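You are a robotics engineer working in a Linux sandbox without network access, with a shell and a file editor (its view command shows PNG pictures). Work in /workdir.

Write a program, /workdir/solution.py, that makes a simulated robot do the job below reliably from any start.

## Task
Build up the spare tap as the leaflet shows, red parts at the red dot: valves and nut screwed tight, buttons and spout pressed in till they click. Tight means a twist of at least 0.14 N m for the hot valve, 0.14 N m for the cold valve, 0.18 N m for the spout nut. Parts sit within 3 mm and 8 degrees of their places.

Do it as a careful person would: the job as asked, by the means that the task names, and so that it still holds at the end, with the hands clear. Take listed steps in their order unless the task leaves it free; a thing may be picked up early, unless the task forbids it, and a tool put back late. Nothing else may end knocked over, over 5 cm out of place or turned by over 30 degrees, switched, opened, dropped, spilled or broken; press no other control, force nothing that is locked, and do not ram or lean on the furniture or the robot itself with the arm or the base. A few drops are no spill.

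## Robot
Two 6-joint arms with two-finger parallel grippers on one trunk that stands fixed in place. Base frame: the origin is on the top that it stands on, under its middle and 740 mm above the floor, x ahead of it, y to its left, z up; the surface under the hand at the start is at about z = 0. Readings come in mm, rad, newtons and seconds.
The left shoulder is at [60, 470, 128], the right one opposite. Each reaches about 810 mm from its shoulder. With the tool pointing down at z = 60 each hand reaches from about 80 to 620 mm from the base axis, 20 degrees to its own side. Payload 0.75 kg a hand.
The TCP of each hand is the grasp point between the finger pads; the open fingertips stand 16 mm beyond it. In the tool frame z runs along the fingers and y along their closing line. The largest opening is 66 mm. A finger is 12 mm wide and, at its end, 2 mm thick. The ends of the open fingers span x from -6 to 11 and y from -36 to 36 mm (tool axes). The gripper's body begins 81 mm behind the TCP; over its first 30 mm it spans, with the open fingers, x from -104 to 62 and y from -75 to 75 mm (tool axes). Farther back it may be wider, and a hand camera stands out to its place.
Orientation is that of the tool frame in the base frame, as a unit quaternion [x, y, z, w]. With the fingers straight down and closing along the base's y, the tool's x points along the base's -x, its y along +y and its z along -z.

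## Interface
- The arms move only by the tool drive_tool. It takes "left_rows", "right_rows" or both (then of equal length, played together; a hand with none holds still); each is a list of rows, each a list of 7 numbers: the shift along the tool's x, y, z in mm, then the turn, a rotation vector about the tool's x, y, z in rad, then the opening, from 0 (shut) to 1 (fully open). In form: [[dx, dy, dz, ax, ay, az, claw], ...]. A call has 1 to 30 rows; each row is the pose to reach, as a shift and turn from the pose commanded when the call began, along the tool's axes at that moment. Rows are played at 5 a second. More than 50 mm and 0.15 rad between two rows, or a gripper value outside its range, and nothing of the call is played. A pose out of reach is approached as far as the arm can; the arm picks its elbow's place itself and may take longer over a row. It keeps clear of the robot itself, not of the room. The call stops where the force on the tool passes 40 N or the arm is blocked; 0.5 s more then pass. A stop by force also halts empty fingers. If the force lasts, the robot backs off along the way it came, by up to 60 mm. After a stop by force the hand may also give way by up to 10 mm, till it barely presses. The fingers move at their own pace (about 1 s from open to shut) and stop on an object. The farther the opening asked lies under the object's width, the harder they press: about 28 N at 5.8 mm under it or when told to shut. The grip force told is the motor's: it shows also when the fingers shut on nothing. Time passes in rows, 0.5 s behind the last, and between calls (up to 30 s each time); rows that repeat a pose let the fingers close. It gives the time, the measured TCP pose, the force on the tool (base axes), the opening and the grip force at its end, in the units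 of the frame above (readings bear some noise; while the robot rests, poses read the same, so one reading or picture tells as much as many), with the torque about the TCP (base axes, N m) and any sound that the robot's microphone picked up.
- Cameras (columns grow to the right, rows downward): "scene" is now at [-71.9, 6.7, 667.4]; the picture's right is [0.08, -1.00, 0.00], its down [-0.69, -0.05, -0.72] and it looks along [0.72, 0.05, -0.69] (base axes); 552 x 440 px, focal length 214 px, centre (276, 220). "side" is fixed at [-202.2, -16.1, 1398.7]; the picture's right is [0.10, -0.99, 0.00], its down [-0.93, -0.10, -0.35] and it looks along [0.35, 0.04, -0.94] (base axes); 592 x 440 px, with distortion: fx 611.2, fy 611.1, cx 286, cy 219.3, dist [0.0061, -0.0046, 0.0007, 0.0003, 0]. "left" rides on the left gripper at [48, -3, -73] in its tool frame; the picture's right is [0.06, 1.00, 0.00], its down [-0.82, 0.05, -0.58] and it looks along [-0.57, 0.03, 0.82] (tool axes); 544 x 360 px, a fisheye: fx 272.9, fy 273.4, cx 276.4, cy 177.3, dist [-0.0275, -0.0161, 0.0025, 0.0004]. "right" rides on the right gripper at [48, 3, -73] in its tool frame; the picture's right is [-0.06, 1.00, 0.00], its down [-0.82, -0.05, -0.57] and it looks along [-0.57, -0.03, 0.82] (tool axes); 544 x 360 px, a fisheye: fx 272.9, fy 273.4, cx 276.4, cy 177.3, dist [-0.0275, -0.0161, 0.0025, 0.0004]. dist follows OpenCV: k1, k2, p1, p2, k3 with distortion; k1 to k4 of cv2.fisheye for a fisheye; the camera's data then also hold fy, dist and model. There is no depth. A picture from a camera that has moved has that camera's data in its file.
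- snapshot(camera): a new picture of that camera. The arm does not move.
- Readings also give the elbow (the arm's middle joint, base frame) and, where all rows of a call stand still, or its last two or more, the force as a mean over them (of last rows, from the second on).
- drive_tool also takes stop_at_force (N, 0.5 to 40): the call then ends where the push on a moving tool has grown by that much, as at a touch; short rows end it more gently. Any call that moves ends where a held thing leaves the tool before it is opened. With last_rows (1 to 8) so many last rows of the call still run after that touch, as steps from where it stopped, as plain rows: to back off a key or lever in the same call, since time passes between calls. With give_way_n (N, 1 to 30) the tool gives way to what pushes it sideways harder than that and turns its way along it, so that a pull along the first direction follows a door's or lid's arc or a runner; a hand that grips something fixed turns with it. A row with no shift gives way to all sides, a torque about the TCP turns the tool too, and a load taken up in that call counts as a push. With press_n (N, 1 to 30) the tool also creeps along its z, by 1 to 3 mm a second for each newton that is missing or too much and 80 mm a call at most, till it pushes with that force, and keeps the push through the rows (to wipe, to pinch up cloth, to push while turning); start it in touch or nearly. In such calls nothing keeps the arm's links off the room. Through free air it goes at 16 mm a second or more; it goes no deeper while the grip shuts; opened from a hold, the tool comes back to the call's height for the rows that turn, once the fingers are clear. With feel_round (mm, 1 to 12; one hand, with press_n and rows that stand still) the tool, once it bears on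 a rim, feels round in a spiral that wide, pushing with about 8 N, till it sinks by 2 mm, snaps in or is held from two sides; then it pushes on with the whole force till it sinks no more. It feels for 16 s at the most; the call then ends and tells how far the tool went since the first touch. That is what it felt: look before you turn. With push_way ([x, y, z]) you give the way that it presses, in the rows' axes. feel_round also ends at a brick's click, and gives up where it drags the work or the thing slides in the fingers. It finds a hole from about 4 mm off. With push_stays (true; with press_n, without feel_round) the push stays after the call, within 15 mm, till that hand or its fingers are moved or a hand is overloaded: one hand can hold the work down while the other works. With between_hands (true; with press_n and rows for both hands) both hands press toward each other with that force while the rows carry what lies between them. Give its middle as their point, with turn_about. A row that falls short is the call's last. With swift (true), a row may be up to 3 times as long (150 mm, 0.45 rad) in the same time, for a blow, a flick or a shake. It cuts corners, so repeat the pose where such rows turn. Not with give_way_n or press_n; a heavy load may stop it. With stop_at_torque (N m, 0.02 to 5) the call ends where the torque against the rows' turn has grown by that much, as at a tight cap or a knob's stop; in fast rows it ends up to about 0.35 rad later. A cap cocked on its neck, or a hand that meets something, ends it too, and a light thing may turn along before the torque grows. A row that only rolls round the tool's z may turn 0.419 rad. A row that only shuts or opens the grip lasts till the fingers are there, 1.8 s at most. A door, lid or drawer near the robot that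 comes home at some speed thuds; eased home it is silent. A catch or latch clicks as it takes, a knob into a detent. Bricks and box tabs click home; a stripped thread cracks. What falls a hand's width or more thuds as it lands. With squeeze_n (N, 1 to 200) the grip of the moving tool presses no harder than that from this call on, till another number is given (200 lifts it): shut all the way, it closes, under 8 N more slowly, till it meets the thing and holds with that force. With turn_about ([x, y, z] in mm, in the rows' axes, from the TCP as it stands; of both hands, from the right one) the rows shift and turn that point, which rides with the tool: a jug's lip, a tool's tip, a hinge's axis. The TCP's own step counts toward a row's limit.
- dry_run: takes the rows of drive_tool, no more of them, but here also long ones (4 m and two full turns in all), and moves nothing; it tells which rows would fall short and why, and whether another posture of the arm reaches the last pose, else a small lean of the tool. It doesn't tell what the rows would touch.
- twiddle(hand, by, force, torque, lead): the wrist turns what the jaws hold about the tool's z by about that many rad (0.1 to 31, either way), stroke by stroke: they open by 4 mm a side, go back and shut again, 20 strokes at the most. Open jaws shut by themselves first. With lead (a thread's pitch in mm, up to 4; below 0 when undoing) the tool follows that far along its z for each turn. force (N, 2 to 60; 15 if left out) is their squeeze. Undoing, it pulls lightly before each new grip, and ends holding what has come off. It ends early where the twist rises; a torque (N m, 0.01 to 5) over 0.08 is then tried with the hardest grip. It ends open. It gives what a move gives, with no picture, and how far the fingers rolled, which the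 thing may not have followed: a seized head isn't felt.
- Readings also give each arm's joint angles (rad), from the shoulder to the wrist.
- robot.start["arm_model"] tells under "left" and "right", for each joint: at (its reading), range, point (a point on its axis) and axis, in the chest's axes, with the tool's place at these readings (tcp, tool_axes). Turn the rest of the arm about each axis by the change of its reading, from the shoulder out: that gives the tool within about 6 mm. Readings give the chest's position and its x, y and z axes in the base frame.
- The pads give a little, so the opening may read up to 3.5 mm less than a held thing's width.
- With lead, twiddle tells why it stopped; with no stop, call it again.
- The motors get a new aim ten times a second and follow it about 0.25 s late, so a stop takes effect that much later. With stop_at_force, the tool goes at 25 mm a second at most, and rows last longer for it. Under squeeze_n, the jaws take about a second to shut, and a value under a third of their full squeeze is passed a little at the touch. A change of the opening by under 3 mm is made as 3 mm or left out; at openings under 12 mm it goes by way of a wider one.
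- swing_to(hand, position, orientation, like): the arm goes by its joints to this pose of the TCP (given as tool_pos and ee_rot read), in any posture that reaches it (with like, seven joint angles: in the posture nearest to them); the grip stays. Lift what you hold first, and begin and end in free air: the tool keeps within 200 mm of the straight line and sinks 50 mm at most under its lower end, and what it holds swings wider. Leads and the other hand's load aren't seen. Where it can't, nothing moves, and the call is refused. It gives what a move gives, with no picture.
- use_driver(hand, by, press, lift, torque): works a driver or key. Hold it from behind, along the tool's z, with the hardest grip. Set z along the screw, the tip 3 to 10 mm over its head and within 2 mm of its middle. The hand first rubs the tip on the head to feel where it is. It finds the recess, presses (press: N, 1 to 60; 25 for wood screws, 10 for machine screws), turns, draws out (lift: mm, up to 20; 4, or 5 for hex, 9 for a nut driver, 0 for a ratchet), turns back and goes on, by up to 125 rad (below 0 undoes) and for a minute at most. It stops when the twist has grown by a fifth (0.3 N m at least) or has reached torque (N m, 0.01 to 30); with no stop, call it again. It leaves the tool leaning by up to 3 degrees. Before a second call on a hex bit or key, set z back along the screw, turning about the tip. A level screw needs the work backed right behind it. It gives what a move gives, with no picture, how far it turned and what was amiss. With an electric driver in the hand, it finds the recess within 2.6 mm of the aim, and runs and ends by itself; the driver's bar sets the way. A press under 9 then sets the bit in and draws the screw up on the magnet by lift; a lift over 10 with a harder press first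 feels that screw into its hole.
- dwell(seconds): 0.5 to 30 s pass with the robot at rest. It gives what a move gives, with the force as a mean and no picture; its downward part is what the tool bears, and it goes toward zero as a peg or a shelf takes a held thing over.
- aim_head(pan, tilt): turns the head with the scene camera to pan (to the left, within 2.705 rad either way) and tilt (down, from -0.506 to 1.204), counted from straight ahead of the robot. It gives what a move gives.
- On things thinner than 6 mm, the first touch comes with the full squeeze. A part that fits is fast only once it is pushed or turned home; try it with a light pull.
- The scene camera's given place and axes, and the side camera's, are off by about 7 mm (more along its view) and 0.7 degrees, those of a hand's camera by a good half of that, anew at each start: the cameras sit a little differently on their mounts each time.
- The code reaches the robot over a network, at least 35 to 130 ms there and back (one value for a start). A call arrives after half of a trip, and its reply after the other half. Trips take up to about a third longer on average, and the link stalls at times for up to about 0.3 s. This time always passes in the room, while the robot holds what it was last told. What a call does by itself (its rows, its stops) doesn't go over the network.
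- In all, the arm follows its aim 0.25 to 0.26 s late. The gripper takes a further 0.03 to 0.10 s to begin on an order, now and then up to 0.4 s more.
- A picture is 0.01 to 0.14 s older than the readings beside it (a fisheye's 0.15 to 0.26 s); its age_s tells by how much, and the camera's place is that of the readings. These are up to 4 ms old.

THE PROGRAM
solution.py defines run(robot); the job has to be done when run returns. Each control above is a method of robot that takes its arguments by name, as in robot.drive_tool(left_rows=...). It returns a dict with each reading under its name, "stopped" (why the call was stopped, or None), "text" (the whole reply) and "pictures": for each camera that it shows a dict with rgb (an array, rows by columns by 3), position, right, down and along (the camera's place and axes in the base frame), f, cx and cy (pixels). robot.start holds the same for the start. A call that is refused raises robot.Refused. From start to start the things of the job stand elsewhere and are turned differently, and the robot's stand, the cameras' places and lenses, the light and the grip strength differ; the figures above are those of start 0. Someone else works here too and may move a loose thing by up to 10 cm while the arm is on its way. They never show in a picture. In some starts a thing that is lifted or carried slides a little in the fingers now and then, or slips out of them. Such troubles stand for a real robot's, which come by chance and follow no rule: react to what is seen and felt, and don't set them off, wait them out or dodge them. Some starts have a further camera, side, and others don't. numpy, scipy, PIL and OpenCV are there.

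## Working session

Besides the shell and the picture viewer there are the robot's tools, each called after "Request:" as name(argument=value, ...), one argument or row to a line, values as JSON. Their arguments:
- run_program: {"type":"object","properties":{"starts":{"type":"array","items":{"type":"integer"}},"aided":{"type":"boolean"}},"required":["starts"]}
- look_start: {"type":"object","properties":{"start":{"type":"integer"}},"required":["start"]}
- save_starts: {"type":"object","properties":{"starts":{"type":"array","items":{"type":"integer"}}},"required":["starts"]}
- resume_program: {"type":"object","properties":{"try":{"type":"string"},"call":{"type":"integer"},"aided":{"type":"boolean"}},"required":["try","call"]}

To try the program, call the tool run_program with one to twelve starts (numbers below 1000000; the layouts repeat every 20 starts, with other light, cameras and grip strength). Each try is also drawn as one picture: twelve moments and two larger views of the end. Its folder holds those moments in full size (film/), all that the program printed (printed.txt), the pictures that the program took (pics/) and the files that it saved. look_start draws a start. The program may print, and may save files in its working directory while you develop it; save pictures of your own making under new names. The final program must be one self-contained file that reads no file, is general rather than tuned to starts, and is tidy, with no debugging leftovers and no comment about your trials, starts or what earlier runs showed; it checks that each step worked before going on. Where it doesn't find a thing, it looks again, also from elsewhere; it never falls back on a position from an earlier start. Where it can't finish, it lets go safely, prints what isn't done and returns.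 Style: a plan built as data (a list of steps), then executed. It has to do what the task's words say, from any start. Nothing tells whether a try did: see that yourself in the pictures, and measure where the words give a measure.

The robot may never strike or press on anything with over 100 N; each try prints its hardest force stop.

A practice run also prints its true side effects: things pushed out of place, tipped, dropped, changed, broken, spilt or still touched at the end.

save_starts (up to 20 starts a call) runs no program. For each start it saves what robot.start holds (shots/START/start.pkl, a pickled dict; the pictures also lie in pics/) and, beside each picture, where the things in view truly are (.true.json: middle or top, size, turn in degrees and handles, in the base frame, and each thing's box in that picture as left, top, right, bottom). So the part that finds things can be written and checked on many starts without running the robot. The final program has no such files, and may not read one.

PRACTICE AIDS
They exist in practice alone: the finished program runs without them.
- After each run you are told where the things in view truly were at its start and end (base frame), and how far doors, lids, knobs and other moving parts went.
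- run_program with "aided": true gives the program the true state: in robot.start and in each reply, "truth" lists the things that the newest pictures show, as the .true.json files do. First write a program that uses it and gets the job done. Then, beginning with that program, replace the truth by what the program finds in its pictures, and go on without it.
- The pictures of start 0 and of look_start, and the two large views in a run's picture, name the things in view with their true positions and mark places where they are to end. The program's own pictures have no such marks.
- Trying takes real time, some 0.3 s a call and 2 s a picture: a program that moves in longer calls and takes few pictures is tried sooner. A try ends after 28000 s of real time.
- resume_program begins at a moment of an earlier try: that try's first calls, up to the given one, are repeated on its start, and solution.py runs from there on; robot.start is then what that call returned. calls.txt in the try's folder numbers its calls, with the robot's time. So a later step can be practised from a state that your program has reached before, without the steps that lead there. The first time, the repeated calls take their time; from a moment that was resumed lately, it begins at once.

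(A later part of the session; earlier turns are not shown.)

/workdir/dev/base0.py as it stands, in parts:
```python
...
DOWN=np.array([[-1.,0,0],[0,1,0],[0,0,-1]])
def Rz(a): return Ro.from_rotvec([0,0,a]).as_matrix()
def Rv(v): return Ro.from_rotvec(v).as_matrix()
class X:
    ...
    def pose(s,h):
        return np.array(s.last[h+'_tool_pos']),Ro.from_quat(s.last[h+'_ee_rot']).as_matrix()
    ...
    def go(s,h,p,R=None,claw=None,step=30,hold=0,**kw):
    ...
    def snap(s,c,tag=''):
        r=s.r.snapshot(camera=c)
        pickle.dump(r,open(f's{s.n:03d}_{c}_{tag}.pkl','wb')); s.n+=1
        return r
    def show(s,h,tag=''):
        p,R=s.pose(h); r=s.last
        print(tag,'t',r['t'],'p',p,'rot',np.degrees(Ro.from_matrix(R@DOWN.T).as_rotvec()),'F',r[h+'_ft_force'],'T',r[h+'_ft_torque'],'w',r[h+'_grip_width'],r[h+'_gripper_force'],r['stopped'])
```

Request:
run_program(
  starts=[0],
  aided=true,
)

```text
start 0: the program ran to its end; ended at 43 s after 59 calls; force stops 0; side effects: none; picture: runs/003_start0/film.png
truly, at the start (base frame, mm): valve jumper middle [223.0, 140.0, 42.0], turned -90.0 degrees; fibre washer middle [223.0, 80.0, 35.0], turned -90.0 degrees; valve shroud middle [368.0, 145.0, 41.0], turned -90.0 degrees; cross head middle [338.0, 240.0, 33.0], turned -110.0 degrees; valve jumper middle [223.0, -180.0, 42.0], turned -90.0 degrees; fibre washer middle [223.0, -120.0, 35.0], turned -90.0 degrees; valve shroud middle [368.0, -185.0, 41.0], turned -90.0 degrees; cross head middle [338.0, -280.0, 33.0], turned -70.0 degrees; spout seal middle [223.0, 15.0, 36.0], turned -90.0 degrees; hot valve middle [298.0, 155.0, 60.0], turned -90.0 degrees; index button middle [253.0, 225.0, 30.0], turned -90.0 degrees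; cold valve middle [298.0, -195.0, 60.0], turned -90.0 degrees; index button middle [253.0, -265.0, 30.0], turned -90.0 degrees; spout nut middle [223.0, -55.0, 33.0], turned -90.0 degrees; swan neck spout middle [425.0, -205.0, 117.0], turned 180.0 degrees; mixer body middle [350.0, -20.0, 56.0], turned -90.0 degrees
truly, at the end (base frame, mm): valve jumper middle [236.0, 96.0, 42.0], turned -90.0 degrees; fibre washer middle [236.0, 36.0, 35.0], turned -91.0 degrees; valve shroud middle [381.0, 100.0, 41.0], turned -91.0 degrees; cross head middle [352.0, 195.0, 33.0], turned -110.0 degrees; valve jumper middle [234.0, -224.0, 42.0], turned -91.0 degrees; fibre washer middle [234.0, -164.0, 35.0], turned -91.0 degrees; valve shroud middle [379.0, -230.0, 41.0], turned -90.0 degrees; cross head middle [348.0, -325.0, 33.0], turned -70.0 degrees; spout seal middle [236.0, -29.0, 36.0], turned -91.0 degrees; hot valve middle [311.0, 110.0, 60.0], turned -90.0 degrees; index button middle [267.0, 181.0, 30.0], turned -90.0 degrees; cold valve middle [309.0, -240.0, 60.0], turned -91.0 degrees; index button middle [263.0, -309.0, 30.0], turned -91.0 degrees; spout nut middle [235.0, -99.0, 33.0], turned -91.0 degrees; swan neck spout middle [436.0, -251.0, 117.0], turned 179.0 degrees; mixer leaflet middle [576.0, 242.0, 133.0], turned -90.0 degrees
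0.07, 0.0] w 66.0 0.0 None
up[223, 140, 120] t 21.6 p [223.1 139.6 117.6] rot [ 0.11  0.11 -0.23] F [1.6, -2.8, -0.5] T [0.05, 0.01, 0.02] w 66.0 0.1 None
   again t 22.4 p [222.8 139.8 118.8] rot [ 0.    0.11 -0.11] F [1.0, -2.2, 0.1] T [-0.07, -0.03, -0.02] w 66.0 0.0 None
jump[223, 140, 80] t 23.4 p [222.8 140.1  88.5] rot [-0.92 -0.34  0.11] F [-0.3, -1.0, 1.0] T [0.05, -0.02, -0.01] w 66.0 0.0 None
   again t 24.2 p [223.1 140.   79.6] rot [-0.11 -0.11  0.23] F [0.4, -1.6, 0.7] T [0.02, 0.06, 0.01] w 66.0 0.0 None
up[253, 225, 120] t 25.7 p [252.1 221.2 114.3] rot [0.69 0.46 0.  ] F [1.5, -2.9, 0.7] T [-0.05, -0.01, -0.01] w 66.0 0.1 None
   again t 26.5 p [252.8 225.5 120.4] rot [ 0.23  0.   -0.23] F [1.3, -2.8, -0.3] T [-0.05, -0.02, 0.02] w 66.0 0.2 None
but[253, 225, 60] t 27.8 p [253.3 226.1  68.1] rot [-1.03 -0.34  0.23] F [0.2, -0.5, 1.6] T [0.09, 0.02, 0.0] w 66.0 0.1 None
   again t 28.6 p [252.6 227.3  58.2] rot [0.46 0.23 0.34] F [-0.1, 1.3, 1.3] T [0.04, 0.06, 0.0] w 66.0 0.1 None
up[298, 155, 130] t 30.1 p [297.4 157.1 126.3] rot [ 0.34  0.11 -0.34] F [-1.6, 2.2, -0.4] T [0.0, -0.05, -0.04] w 66.0 0.0 None
   again t 30.9 p [298.4 154.4 130.7] rot [0.23 0.   0.11] F [-1.6, 3.2, -1.2] T [-0.05, -0.1, 0.02] w 66.0 0.0 None
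valve[298, 155, 110] t 31.8 p [300.3 151.3 114.8] rot [-0.34 -0.46  0.11] F [0.8, -0.3, 1.1] T [0.05, 0.0, -0.04] w 66.0 0.1 None
   again t 32.5 p [296.7 154.4 106.4] rot [ 0.    0.   -0.34] F [0.7, -1.7, 0.0] T [0.08, -0.03, -0.02] w 66.0 0.2 None
head[338, 240, 110] t 34.0 p [339.1 241.  102.9] rot [0.46 0.92 0.  ] F [3.4, -2.2, 0.2] T [0.06, 0.04, 0.0] w 66.0 0.1 None
   again t 34.8 p [338.5 240.8 110. ] rot [-0.23  0.11  0.11] F [1.7, -2.0, -0.4] T [0.04, 0.01, -0.01] w 66.0 0.0 None
head2[338, 240, 65] t 35.9 p [338.4 238.4  73.5] rot [-0.69 -0.8   0.34] F [-1.3, -0.3, 1.3] T [0.04, 0.07, 0.01] w 66.0 0.1 None
   again t 36.8 p [337.5 239.   64.6] rot [ 0.   -0.11 -0.23] F [0.2, -1.5, 0.3] T [0.07, 0.05, 0.01] w 66.0 0.0 None
up[368, 145, 130] t 38.2 p [364.4 149.2 125.6] rot [ 0.46  0.34 -0.34] F [-1.9, 2.5, -1.2] T [-0.01, -0.06, -0.02] w 66.0 0.1 None
   again t 39.1 p [368.4 144.7 130.6] rot [0.23 0.11 0.23] F [-2.8, 2.2, 0.1] T [-0.07, -0.01, -0.03] w 66.0 0.1 None
shroud[368, 145, 80] t 40.2 p [370.9 141.8  84.7] rot [-0.23 -0.23  0.23] F [0.0, -0.7, 1.4] T [0.08, 0.04, -0.04] w 66.0 0.1 None
   again t 41.0 p [367.8 145.   75.7] rot [ 0.    0.   -0.11] F [1.4, -1.8, 0.9] T [0.06, 0.06, 0.02] w 66.0 0.1 None
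```

```bash
cd /workdir; ls runs/003_start0 runs/003_start0/pics | head -80; head -90 runs/003_start0/printed.txt; head -20 runs/003_start0/calls.txt
```

```text
runs/003_start0:
calls.txt
film
film.png
log.pkl
pics
printed.txt
s000_left_a.pkl
s001_left_body.pkl
s002_left_body2.pkl
s003_left_mid.pkl
s004_left_mid2.pkl
s005_left_wash.pkl
s006_left_wash2.pkl
s007_left_seal.pkl
s008_left_nut.pkl
s009_left_up.pkl
s010_left_jump.pkl
s011_left_up.pkl
s012_left_but.pkl
s013_left_up.pkl
s014_left_valve.pkl
s015_left_head.pkl
s016_left_head2.pkl
s017_left_up.pkl
s018_left_shroud.pkl
s019_scene_.pkl
s020_side_.pkl
solution.py

runs/003_start0/pics:
000_left.json
000_left.png
000_right.json
000_right.png
000_scene.json
000_scene.png
000_side.json
000_side.png
002_left.json
002_left.png
005_left.json
005_left.png
009_left.json
009_left.png
012_left.json
012_left.png
016_left.json
016_left.png
019_left.json
019_left.png
022_left.json
022_left.png
026_left.json
026_left.png
029_left.json
029_left.png
033_left.json
033_left.png
036_left.json
036_left.png
039_left.json
039_left.png
043_left.json
043_left.png
046_left.json
046_left.png
049_left.json
049_left.png
053_left.json
053_left.png
056_left.json
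056_left.png
060_left.json
060_left.png
063_left.json
063_left.png
065_scene.json
065_scene.png
066_side.json
/workdir/runs/003_start0 ['.link', 'solution.py', 'printed.txt', 'pics']
['Refused', 'start']
1.767514705657959
t: 2.2
left_tool_pos: [332.5, 117.6, 252.9]
left_ee_rot: [0.003, 1.0, 0.007, -0.005]
left_ft_force: [-1.6, 1.8, -0.3]
left_ft_torque: [0.0, -0.01, -0.01]
left_grip_width: 66.0
left_gripper_force: 0.0
left_joint angles: [0.913, 0.335, 0.0, 1.031, 0.0, 1.792, 0.908]
left_elbow: [155.1, 347.0, 392.2]
right_tool_pos: [252.0, -328.1, 260.8]
right_ee_rot: [0.0, 1.0, 0.004, 0.001]
right_ft_force: [1.8, 0.9, 1.5]
right_ft_torque: [0.02, -0.06, -0.01]
right_grip_width: 66.0
right_gripper_force: 0.0
right_joint angles: [0.632, -0.394, 0.0, 1.857, 0.005, 1.674, 0.632]
right_elbow: [11.1, -506.0, 427.9]
right joints allow a turn about the tool's z of: [2.269, -3.665]
chest position: [0.0, 0.0, 127.8]
chest axes: [[1.0, 0.0, 0.0], [0.0, 1.0, 0.0], [0.0, 0.0, 1.0]]
head pan, tilt: [0.075, 0.761]
dict_keys(['stopped', 'text', 't', 'left_tool_pos', 'left_ee_rot', 'left_ft_force', 'left_ft_torque', 'left_grip_width', 'left_gripper_force', 'left_joint angles', 'left_elbow', 'right_tool_pos', 'right_ee_rot', 'right_ft_force', 'right_ft_torque', 'right_grip_width', 'right_gripper_force', 'right_joint angles', 'right_elbow', "right joints allow a turn about the tool's z of", 'chest position', 'chest axes', 'head pan, tilt', 'truth', 'pictures']) dict_keys([])
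 t 2.2 p [ 252.  -328.1  260.8] rot [ 0.46 -0.11  0.  ] F [1.8, 0.9, 1.5] T [0.02, -0.06, -0.01] w 66.0 0.0 None
0.7356798648834229
taken
dict_keys(['stopped', 'text', 'taken', 'truth', 'pictures']) dict_keys(['left'])
body[330, 55, 130] t 3.9 p [331.7  54.8 136. ] rot [-0.34 -0.23 -0.11] F [0.7, 0.2, 0.8] T [0.08, 0.01, 0.0] w 66.0 0.1 None
   again t 4.6 p [330.9  55.4 129.6] rot [-0.23 -0.23  0.  ] F [0.9, -1.4, 0.7] T [0.03, 0.04, 0.01] w 66.0 0.0 None
body2[330, 55, 105] t 5.5 p [329.5  55.1 106.4] rot [0.23 0.11 0.11] F [0.5, 0.2, 1.6] T [0.07, 0.04, 0.02] w 66.0 0.1 None
   again t 6.3 p [329.6  54.9 102.2] rot [0.   0.   0.11] F [0.5, -1.6, 0.6] T [0.08, 0.01, 0.0] w 66.0 0.0 None
mid[330, -20, 105] t 7.6 p [346.7   1.2 103.4] rot [1.83 0.34 0.46] F [-6.5, 22.4, 5.0] T [-0.02, 0.07, -0.34] w 62.6 0.0 None
   again t 8.3 p [346.8 -11.2 103. ] rot [ 1.15 -0.34  2.52] F [-5.3, 26.4, 3.6] T [0.18, 0.08, -0.25] w 62.2 0.0 None
mid2[330, -20, 150] t 9.9 p [293.2 -45.9 150.7] rot [-2.52  0.11 -3.1 ] F [-3.1, 5.0, -0.9] T [-0.05, -0.04, 0.02] w 66.0 0.0 None
   again t 10.9 p [332.3 -20.  151. ] rot [ 0.   -0.11  0.46] F [-2.3, 4.5, -1.8] T [-0.11, -0.01, 0.0] w 66.0 0.0 None
wash[223, 80, 120] t 12.8 p [223.8  79.9 113.7] rot [ 0.69  0.34 -0.46] F [1.9, -4.1, -0.5] T [0.07, 0.01, -0.04] w 66.0 0.1 None
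   again t 13.6 p [222.7  80.  119.4] rot [0.   0.   0.23] F [1.2, -4.1, 0.2] T [0.01, 0.05, 0.02] w 66.0 0.0 None
wash2[223, 80, 60] t 14.6 p [223.3  77.3  71.3] rot [-1.15 -0.57  0.23] F [-0.9, -1.5, 0.2] T [0.03, 0.04, 0.04] w 66.0 0.0 None
   again t 15.4 p [222.4  80.   60.6] rot [-0.34 -0.23 -0.34] F [-0.6, 0.6, 1.0] T [0.03, 0.05, 0.01] w 66.0 0.1 None
seal[223, 15, 60] t 16.7 p [222.7  20.3  53.6] rot [ 0.92  0.34 -0.23] F [-0.9, 3.5, -0.3] T [-0.05, -0.06, -0.01] w 66.0 0.1 None
   again t 17.5 p [223.4  15.3  58.1] rot [0.11 0.   0.34] F [-0.3, 2.7, -0.8] T [-0.13, 0.01, -0.01] w 66.0 0.0 None
nut[223, -55, 70] t 18.7 p [224.  -56.   72.3] rot [ 0.    0.11 -0.11] F [-2.3, 5.7, -0.1] T [-0.03, -0.06, 0.02] w 66.0 0.1 None
   again t 19.5 p [222.9 -57.6  68.4] rot [-0.23  0.    0.  ] F [1.1, -1.9, 1.3] T [0.08, 0.07, 0.0] w 66.0 0.0 None
up[223, 140, 120] t 21.6 p [223.1 139.6 117.6] rot [ 0.11  0.11 -0.23] F [1.6, -2.8, -0.5] T [0.05, 0.01, 0.02] w 66.0 0.1 None
   again t 22.4 p [222.8 139.8 118.8] rot [ 0.    0.11 -0.11] F [1.0, -2.2, 0.1] T [-0.07, -0.03, -0.02] w 66.0 0.0 None
jump[223, 140, 80] t 23.4 p [222.8 140.1  88.5] rot [-0.92 -0.34  0.11] F [-0.3, -1.0, 1.0] T [0.05, -0.02, -0.01] w 66.0 0.0 None
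   again t 24.2 p [223.1 140.   79.6] rot [-0.11 -0.11  0.23] F [0.4, -1.6, 0.7] T [0.02, 0.06, 0.01] w 66.0 0.0 None
up[253, 225, 120] t 25.7 p [252.1 221.2 114.3] rot [0.69 0.46 0.  ] F [1.5, -2.9, 0.7] T [-0.05, -0.01, -0.01] w 66.0 0.1 None
   again t 26.5 p [252.8 225.5 120.4] rot [ 0.23  0.   -0.23] F [1.3, -2.8, -0.3] T [-0.05, -0.02, 0.02] w 66.0 0.2 None
but[253, 225, 60] t 27.8 p [253.3 226.1  68.1] rot [-1.03 -0.34  0.23] F [0.2, -0.5, 1.6] T [0.09, 0.02, 0.0] w 66.0 0.1 None
   again t 28.6 p [252.6 227.3  58.2] rot [0.46 0.23 0.34] F [-0.1, 1.3, 1.3] T [0.04, 0.06, 0.0] w 66.0 0.1 None
up[298, 155, 130] t 30.1 p [297.4 157.1 126.3] rot [ 0.34  0.11 -0.34] F [-1.6, 2.2, -0.4] T [0.0, -0.05, -0.04] w 66.0 0.0 None
   again t 30.9 p [298.4 154.4 130.7] rot [0.23 0.   0.11] F [-1.6, 3.2, -1.2] T [-0.05, -0.1, 0.02] w 66.0 0.0 None
valve[298, 155, 110] t 31.8 p [300.3 151.3 114.8] rot [-0.34 -0.46  0.11] F [0.8, -0.3, 1.1] T [0.05, 0.0, -0.04] w 66.0 0.1 None
   again t 32.5 p [296.7 154.4 106.4] rot [ 0.    0.   -0.34] F [0.7, -1.7, 0.0] T [0.08, -0.03, -0.02] w 66.0 0.2 None
head[338, 240, 110] t 34.0 p [339.1 241.  102.9] rot [0.46 0.92 0.  ] F [3.4, -2.2, 0.2] T [0.06, 0.04, 0.0] w 66.0 0.1 None
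   again t 34.8 p [338.5 240.8 110. ] rot [-0.23  0.11  0.11] F [1.7, -2.0, -0.4] T [0.04, 0.01, -0.01] w 66.0 0.0 None
head2[338, 240, 65] t 35.9 p [338.4 238.4  73.5] rot [-0.69 -0.8   0.34] F [-1.3, -0.3, 1.3] T [0.04, 0.07, 0.01] w 66.0 0.1 None
   again t 36.8 p [337.5 239.   64.6] rot [ 0.   -0.11 -0.23] F [0.2, -1.5, 0.3] T [0.07, 0.05, 0.01] w 66.0 0.0 None
up[368, 145, 130] t 38.2 p [364.4 149.2 125.6] rot [ 0.46  0.34 -0.34] F [-1.9, 2.5, -1.2] T [-0.01, -0.06, -0.02] w 66.0 0.1 None
   again t 39.1 p [368.4 144.7 130.6] rot [0.23 0.11 0.23] F [-2.8, 2.2, 0.1] T [-0.07, -0.01, -0.03] w 66.0 0.1 None
shroud[368, 145, 80] t 40.2 p [370.9 141.8  84.7] rot [-0.23 -0.23  0.23] F [0.0, -0.7, 1.4] T [0.08, 0.04, -0.04] w 66.0 0.1 None
   again t 41.0 p [367.8 145.   75.7] rot [ 0.    0.   -0.11] F [1.4, -1.8, 0.9] T [0.06, 0.06, 0.02] w 66.0 0.1 None
1 2.2 s drive_tool
2 2.3 s snapshot
3 3.9 s drive_tool
4 4.6 s drive_tool
5 4.7 s snapshot
6 5.5 s drive_tool
7 6.3 s drive_tool
8 6.4 s snapshot
9 7.6 s drive_tool
10 8.3 s drive_tool
11 8.4 s snapshot
12 9.9 s drive_tool
13 10.9 s drive_tool
14 11.0 s snapshot
15 12.8 s drive_tool
16 13.6 s drive_tool
17 13.7 s snapshot
18 14.6 s drive_tool
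19 15.4 s drive_tool
20 15.5 s snapshot
```

View /workdir/runs/003_start0/film.png

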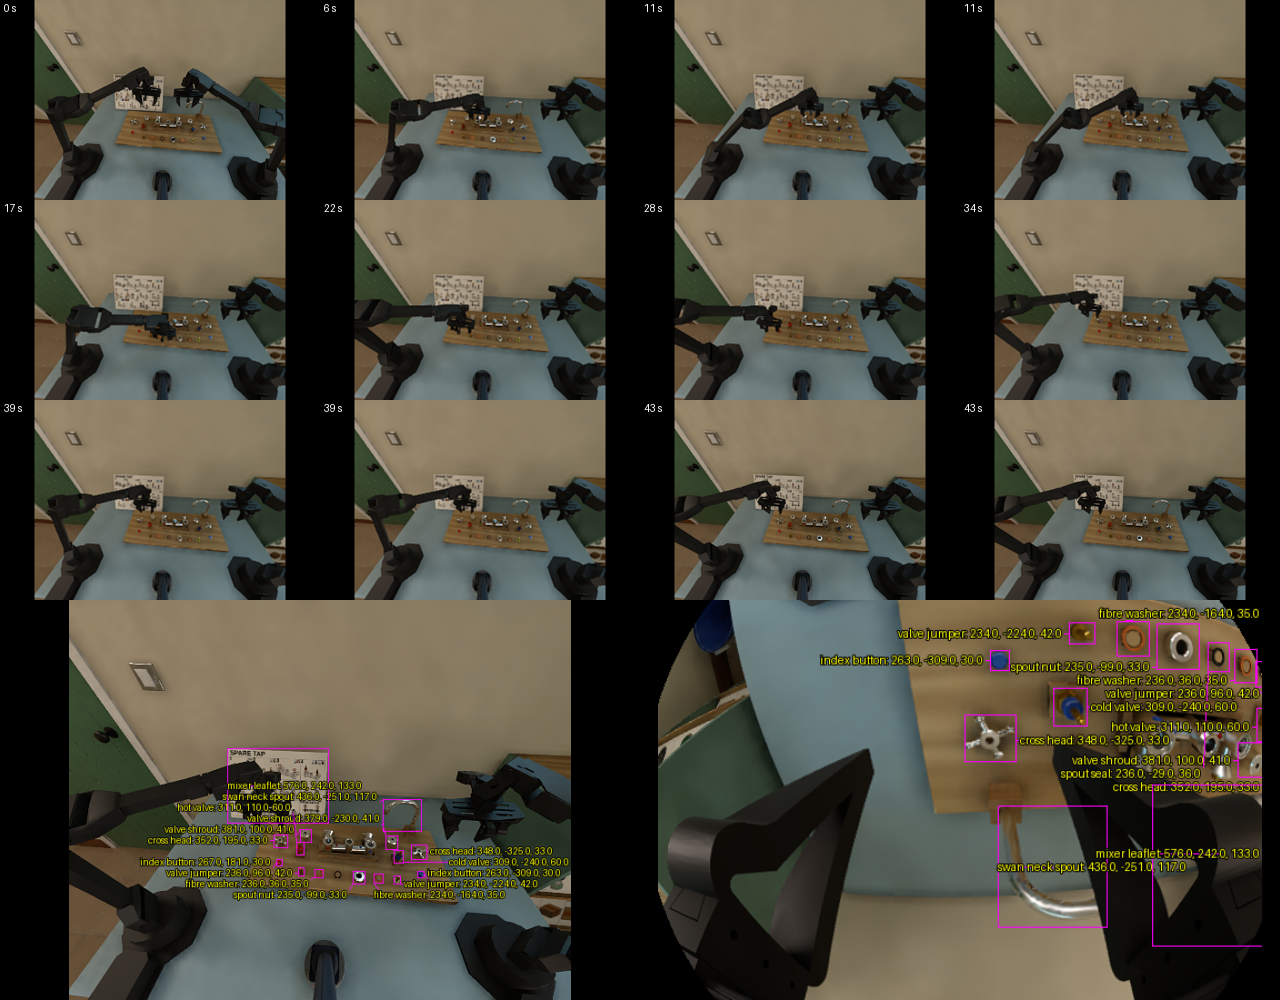

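```bash
cd /workdir; cat > dev/mont.py <<'EOF'
import sys,glob,pickle
from PIL import Image, ImageDraw
import numpy as np
def load(f):
    if f.endswith('.pkl'):
        r=pickle.load(open(f,'rb')); p=list(r['pictures'].values())[0] if 'pictures' in r else r
        return Image.fromarray(np.asarray(p['rgb']))
    return Image.open(f).convert('RGB')
def mont(files,out,cols=3,crop=None,scale=1,rot=True):
    ims=[]
    for f in files:
        im=load(f)
        if crop: im=im.crop(crop)
        if rot and im.size!=(552,440) and im.size!=(592,440): im=im.rotate(180)
        im=im.resize((int(im.size[0]*scale),int(im.size[1]*scale)),Image.BICUBIC)
        ImageDraw.Draw(im).text((3,3),f.split('/')[-1],fill=(255,255,0))
        ims.append(im)
    w=max(i.size[0] for i in ims);h=max(i.size[1] for i in ims)
    W=Image.new('RGB',(cols*w,((len(ims)+cols-1)//cols)*h))
    for i,im in enumerate(ims): W.paste(im,((i%cols)*w,(i//cols)*h))
    W.save(out)
if __name__=='__main__':
    import argparse
    a=argparse.ArgumentParser(); a.add_argument('files',nargs='+'); a.add_argument('-o',default='v/a.png'); a.add_argument('-c',type=int,default=3); a.add_argument('-s',type=float,default=1); a.add_argument('--crop'); a.add_argument('--norot',action='store_true')
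    a=a.parse_args()
    mont(a.files,a.o,a.c,tuple(map(int,a.crop.split(','))) if a.crop else None,a.s,not a.norot)
EOF
python3 dev/mont.py runs/003_start0/s00[124678]*.pkl runs/003_start0/s01[024]*.pkl -c 3
```

```text
(no output)
```

View /workdir/v/a.png

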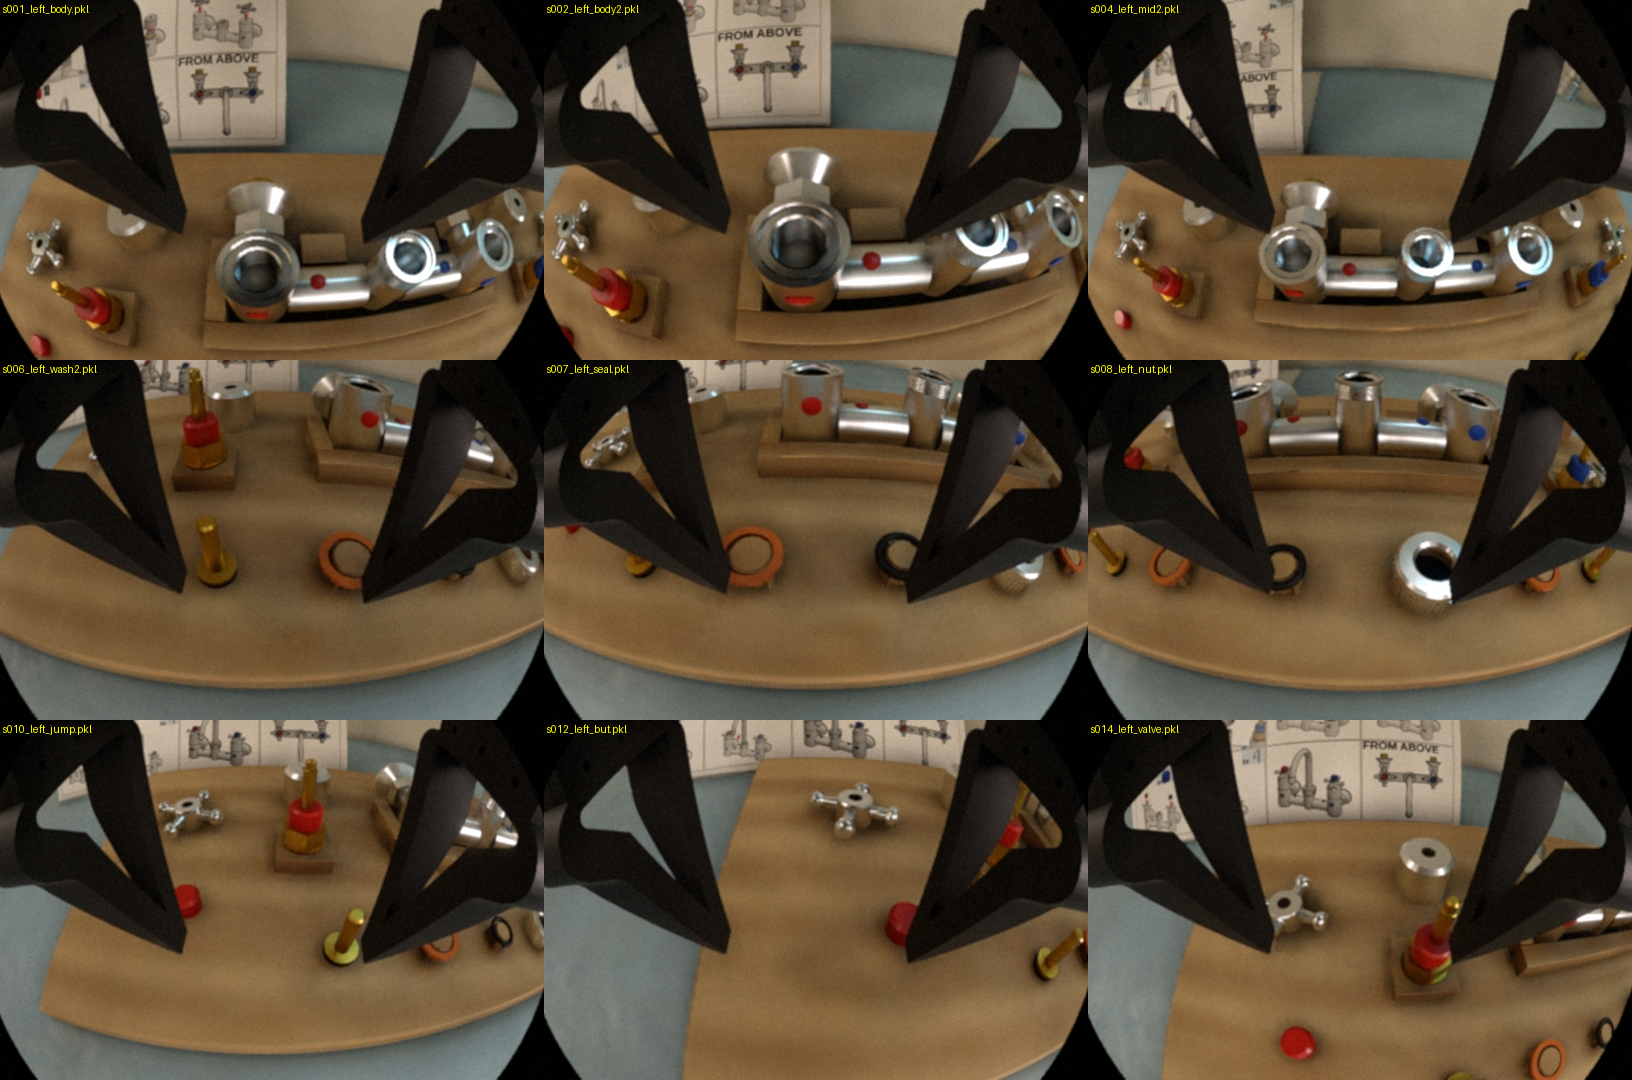

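```bash
cd /workdir; cat dev/base0.py > solution.py; cat >> solution.py <<'EOF'
def run(robot):
    x=X(robot)
    def look(h,tag,p,yaw=0,tilt=0,safe=150):
        R=Rz(np.radians(yaw))@Rv([0,-np.radians(tilt),0])@DOWN
        p0,R0=x.pose(h)
        if p0[2]<safe-10: x.go(h,[p0[0],p0[1],safe])
        x.go(h,[p[0],p[1],max(safe,p[2])],R,hold=1)
        x.go(h,p,R,hold=2,step=20); x.go(h,p,R,hold=2); x.show(h,tag)
        r=x.r.snapshot(camera=h); r['state']=x.log[-1][1]
        pickle.dump(r,open(f's{x.n:03d}_{h}_{tag}.pkl','wb')); x.n+=1
    x.go('right',[200,-330,260],DOWN)
    look('left','leaf1',[400,300,200],0,45,200)
    look('left','leaf2',[400,180,200],0,45,200)
    look('left','leaf3',[420,300,130],0,35,200)
    look('left','leaf4',[420,180,130],0,35,200)
    for tag,p,yaw in [('port',[330,55,112],0),('port',[345,55,112],0),('port',[375,55,112],0),('port',[330,55,112],-60),('port',[330,55,112],60),('mid',[330,-20,112],0),('mid',[360,-20,125],0),('mid',[265,-20,55],0),('body',[265,55,55],0),
        ('wash',[223,80,58],0),('wash',[180,80,50],0),('wash',[255,80,58],0),('seal',[223,15,58],0),('seal',[180,15,50],0),('nut',[223,-55,62],0),('nut',[175,-55,50],0),('nut',[258,-55,65],0),
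        ('jump',[223,140,80],0),('jump',[180,140,50],0),('but',[253,225,56],0),('but',[215,225,48],0),('valve',[298,155,115],0),('valve',[298,155,75],0),('valve',[255,160,50],0),
        ('head',[338,240,62],0),('head',[375,240,62],0),('head',[290,240,48],0),('shroud',[368,145,80],0),('shroud',[400,145,80],0),('shroud',[368,195,55],-90),('body',[390,105,60],-90)]:
        look('left',tag,p,yaw)
    x.go('left',[300,200,200],DOWN)
    x.go('left',[250,300,200],DOWN)
    for tag,p,yaw,tilt in [('spout',[300,-205,200],0,30),('spout',[310,-205,130],0,30),('spout',[330,-262,90],0,35),('spout',[300,-205,260],0,50)]:
        look('right',tag,p,yaw,tilt,200)
    x.go('right',[250,-120,200],DOWN); x.go('right',[250,-120,200],DOWN)
    look('left','gripper',[250,130,270],-90,50,250)
    look('left','gripper',[200,100,330],-80,40,250)
    x.go('right',[250,-120,200],Rz(np.radians(80))@DOWN)
    look('left','gripper',[250,130,270],-90,50,250)
    x.snap('scene'); x.snap('side')
    pickle.dump(x.log,open('log.pkl','wb'))
EOF
```

```text
(no output)
```

Request:
run_program(
  starts=[0],
  aided=true,
)

```text
start 0: the program ran to its end; ended at 254 s after 211 calls; force stops 0; side effects: none; picture: runs/004_start0/film.png
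truly, at the start (base frame, mm): valve jumper middle [223.0, 140.0, 42.0], turned -90.0 degrees; fibre washer middle [223.0, 80.0, 35.0], turned -90.0 degrees; valve shroud middle [368.0, 145.0, 41.0], turned -90.0 degrees; cross head middle [338.0, 240.0, 33.0], turned -110.0 degrees; valve jumper middle [223.0, -180.0, 42.0], turned -90.0 degrees; fibre washer middle [223.0, -120.0, 35.0], turned -90.0 degrees; valve shroud middle [368.0, -185.0, 41.0], turned -90.0 degrees; cross head middle [338.0, -280.0, 33.0], turned -70.0 degrees; spout seal middle [223.0, 15.0, 36.0], turned -90.0 degrees; hot valve middle [298.0, 155.0, 60.0], turned -90.0 degrees; index button middle [253.0, 225.0, 30.0], turned -90.0 degrees; cold valve middle [298.0, -195.0, 60.0], turned -90.0 degrees; index button middle [253.0, -265.0, 30.0], turned -90.0 degrees; spout nut middle [223.0, -55.0, 33.0], turned -90.0 degrees; swan neck spout middle [425.0, -205.0, 117.0], turned 180.0 degrees; mixer body middle [350.0, -20.0, 56.0], turned -90.0 degrees
truly, at the end (base frame, mm): valve jumper middle [223.0, 140.0, 42.0], turned -90.0 degrees; fibre washer middle [223.0, 80.0, 35.0], turned -90.0 degrees; valve shroud middle [368.0, 145.0, 41.0], turned -90.0 degrees; cross head middle [338.0, 240.0, 33.0], turned -110.0 degrees; valve jumper middle [223.0, -180.0, 42.0], turned -90.0 degrees; fibre washer middle [223.0, -120.0, 35.0], turned -90.0 degrees; valve shroud middle [368.0, -185.0, 41.0], turned -90.0 degrees; cross head middle [338.0, -280.0, 33.0], turned -70.0 degrees; spout seal middle [223.0, 15.0, 36.0], turned -90.0 degrees; hot valve middle [298.0, 155.0, 60.0], turned -90.0 degrees; index button middle [253.0, 225.0, 30.0], turned -90.0 degrees; cold valve middle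 [298.0, -195.0, 60.0], turned -90.0 degrees; index button middle [253.0, -265.0, 30.0], turned -90.0 degrees; spout nut middle [223.0, -55.0, 33.0], turned -90.0 degrees; swan neck spout middle [425.0, -205.0, 117.0], turned 180.0 degrees; mixer body middle [350.0, -20.0, 56.0], turned -90.0 degrees
7, -0.01] w 66.0 0.1 None
jump t 129.7 p [224.  140.   78.9] rot [-0.34  0.11  0.23] F [0.6, -0.7, 1.2] T [0.1, 0.01, 0.01] w 66.0 0.0 None
jump t 135.5 p [179.9 141.1  47.7] rot [0.23 0.11 0.11] F [-0.2, 0.7, 1.0] T [-0.04, -0.05, -0.02] w 66.0 0.1 None
but t 141.7 p [254.  224.8  56.8] rot [-0.23 -0.11  0.11] F [-0.3, 0.4, 0.1] T [-0.08, -0.02, 0.04] w 66.0 0.1 None
but t 147.8 p [215.8 225.7  47.3] rot [-0.11  0.   -0.23] F [-0.3, 0.7, 1.3] T [-0.01, 0.0, -0.02] w 66.0 0.1 None
valve t 153.6 p [298.3 154.6 113.6] rot [0.   0.11 0.11] F [0.1, -1.2, 0.8] T [0.03, 0.0, 0.02] w 66.0 0.0 None
valve t 158.6 p [298.5 153.   76. ] rot [-0.23  0.   -0.11] F [-0.9, 0.0, 0.3] T [-0.02, -0.05, 0.01] w 66.0 0.1 None
valve t 164.4 p [254.5 159.7  48.2] rot [0.11 0.   0.  ] F [-0.2, 0.7, 0.0] T [-0.04, -0.04, 0.0] w 66.0 0.0 None
head t 170.7 p [338.1 240.3  61. ] rot [-0.11 -0.11  0.46] F [-0.6, -1.1, 0.8] T [0.03, 0.08, 0.02] w 66.0 0.0 None
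head t 176.3 p [375.5 241.1  60.3] rot [0.   0.11 0.  ] F [1.9, -1.4, 0.2] T [0.06, 0.05, 0.01] w 66.0 0.1 None
head t 182.3 p [287.9 239.8  48.5] rot [-0.34 -0.23 -0.34] F [0.6, -0.2, 1.4] T [0.1, 0.0, -0.01] w 66.0 0.1 None
shroud t 188.5 p [367.5 143.8  79.9] rot [-0.11  0.    0.  ] F [0.1, 0.1, 2.4] T [0.05, 0.02, 0.01] w 66.0 0.1 None
shroud t 194.2 p [400.3 144.1  80.5] rot [0. 0. 0.] F [-0.2, 0.1, 1.3] T [-0.02, -0.08, -0.02] w 66.0 0.0 None
shroud t 202.2 p [368.9 195.2  54.1] rot [ -0.    -0.13 -90.08] F [0.8, 0.1, 0.9] T [0.03, 0.11, 0.04] w 66.0 0.0 None
body t 208.6 p [391.1 105.2  58.5] rot [  0.     0.13 -89.84] F [-0.5, 0.6, 0.6] T [-0.04, -0.04, 0.03] w 66.0 0.0 None
spout t 217.6 p [ 300.5 -204.8  199.7] rot [  0.12 -30.16   0.12] F [-0.1, -1.4, -0.9] T [0.09, 0.01, 0.02] w 66.0 0.0 None
spout t 221.6 p [ 310.1 -204.   130. ] rot [  0.   -30.02  -0.35] F [0.4, 0.0, 1.2] T [0.06, -0.02, 0.04] w 66.0 0.1 None
spout t 227.7 p [ 331.1 -263.6   89.2] rot [ -0.12 -35.17  -0.23] F [0.0, -0.5, 1.3] T [0.07, -0.01, 0.09] w 66.0 0.0 None
spout t 233.1 p [ 301.5 -204.4  261.2] rot [  0.35 -50.16  -0.12] F [-0.4, -0.2, 0.0] T [-0.07, -0.01, -0.03] w 66.0 0.1 None
gripper t 243.0 p [251.1 129.6 270.7] rot [-39.34 -39.21 -83.65] F [-0.4, 1.0, -0.3] T [0.01, 0.04, 0.0] w 66.0 0.1 None
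gripper t 247.0 p [199.3  99.2 327.4] rot [-27.6  -32.66 -76.85] F [0.9, 1.3, -1.2] T [0.09, 0.04, -0.02] w 66.0 0.1 None
gripper t 253.7 p [249.5 130.  270.4] rot [-39.35 -39.09 -83.66] F [-0.2, -0.8, 1.2] T [-0.05, -0.07, 0.04] w 66.0 0.1 None
```

```bash
cd /workdir; python3 dev/mont.py runs/004_start0/s00[0-3]*.pkl -c 2 -s 1.6 -o v/a.png;  python3 dev/mont.py runs/004_start0/s00[4-9]*.pkl runs/004_start0/s01[0-2]*.pkl -c 3 -s 1.8 --crop 120,0,420,260 -o v/b.png
```

```text
(no output)
```

View /workdir/v/a.png

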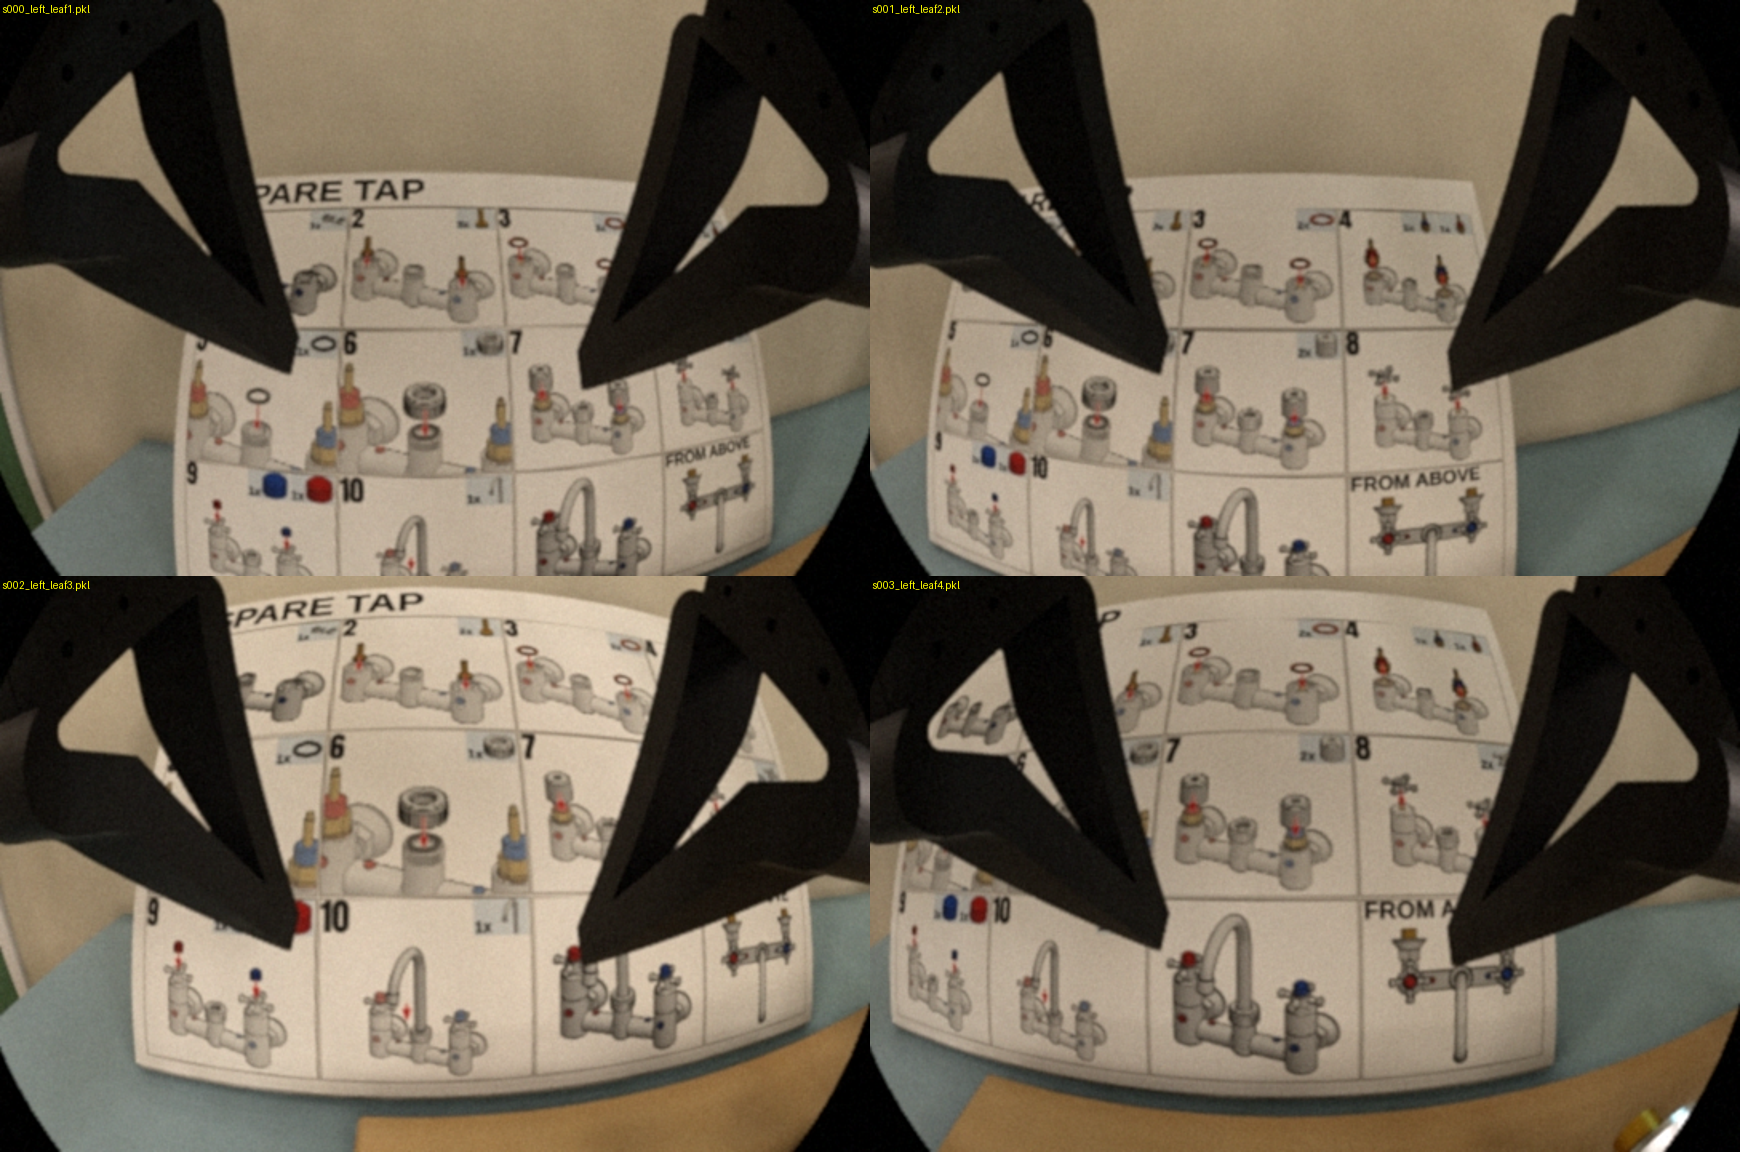

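View /workdir/v/b.png

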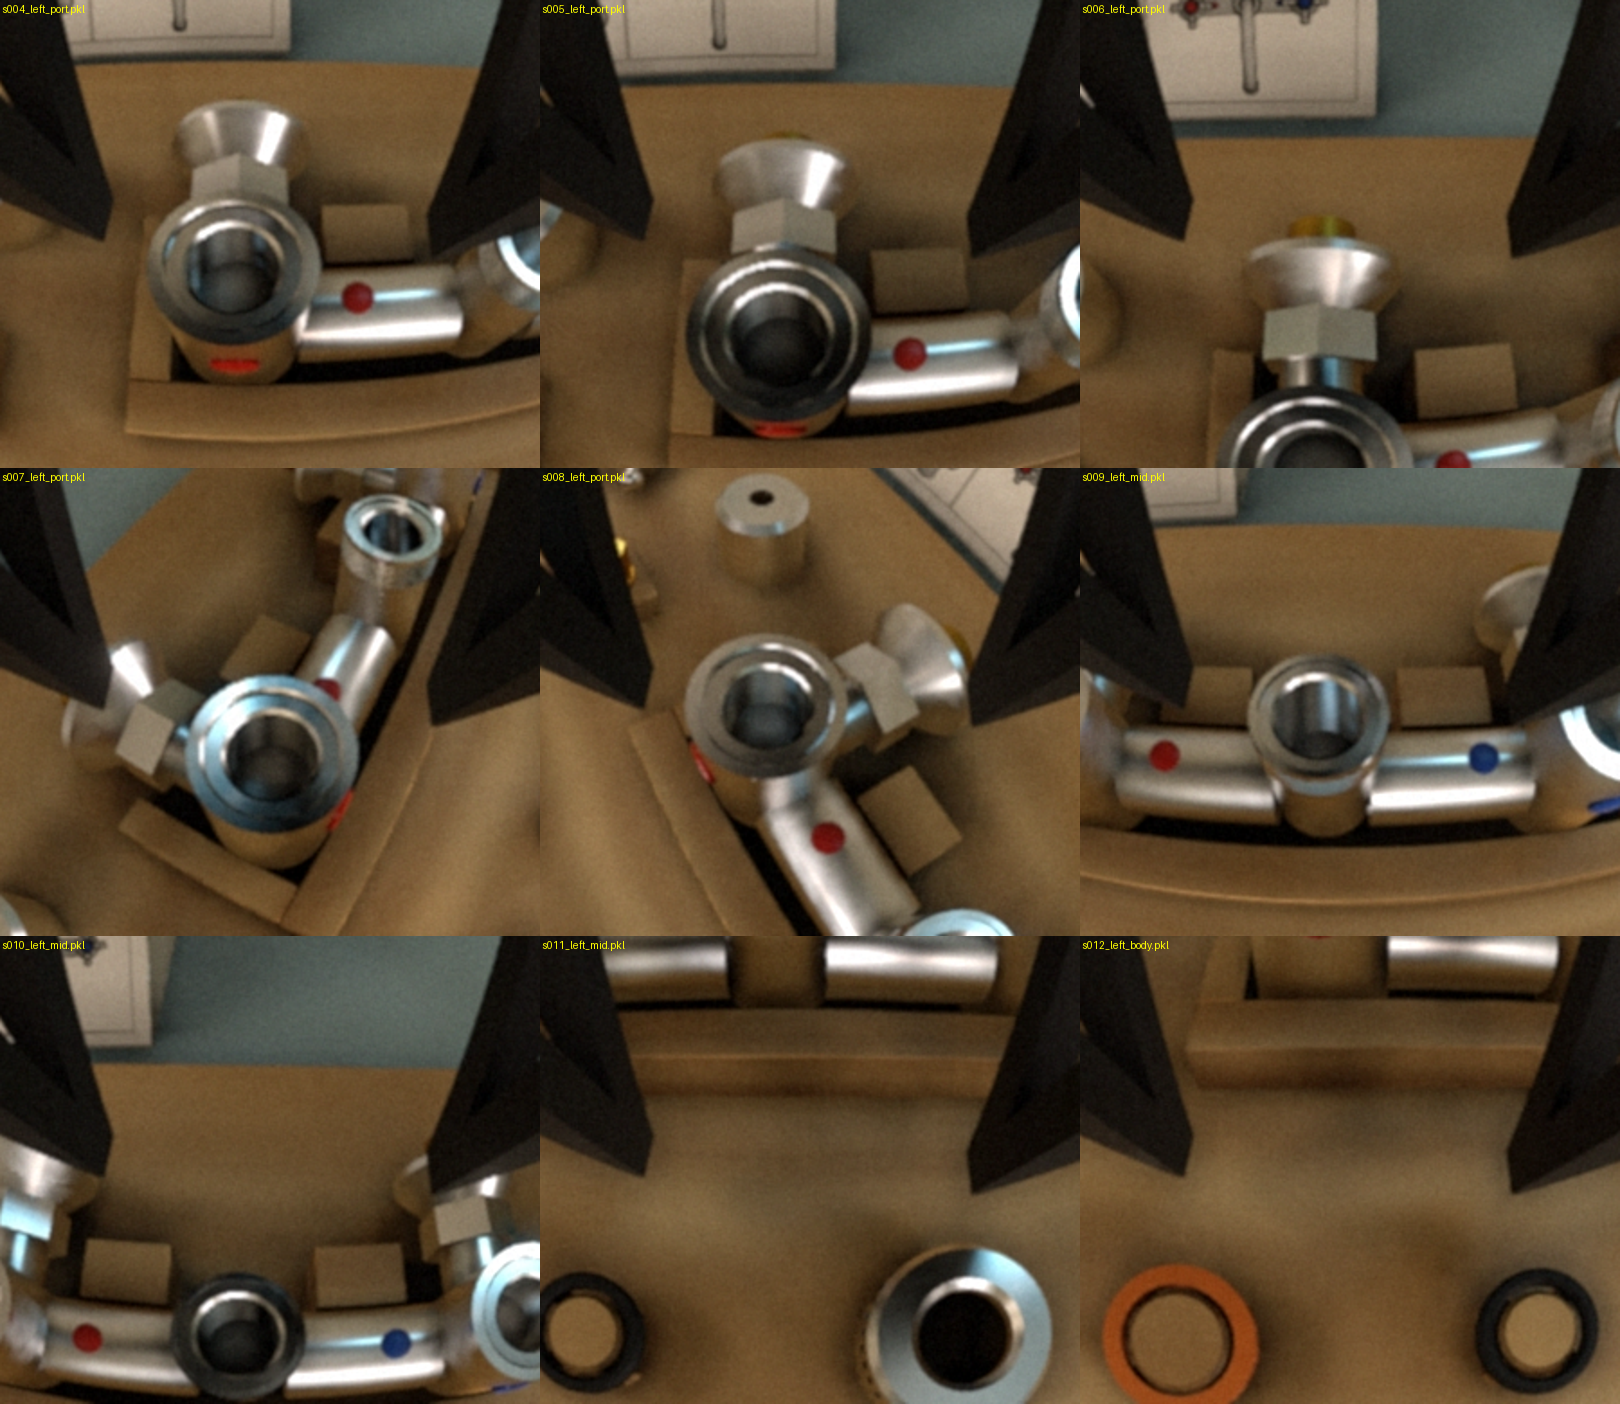

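```bash
cd /workdir; python3 dev/mont.py runs/004_start0/s01[3-9]*.pkl runs/004_start0/s02[0-7]*.pkl -c 4 -s 1.6 --crop 140,0,410,290 -o v/a.png;  python3 dev/mont.py runs/004_start0/s02[89]*.pkl runs/004_start0/s03*.pkl runs/004_start0/s04[0-1]*.pkl -c 4 -s 0.9 -o v/b.png
```

```text
(no output)
```

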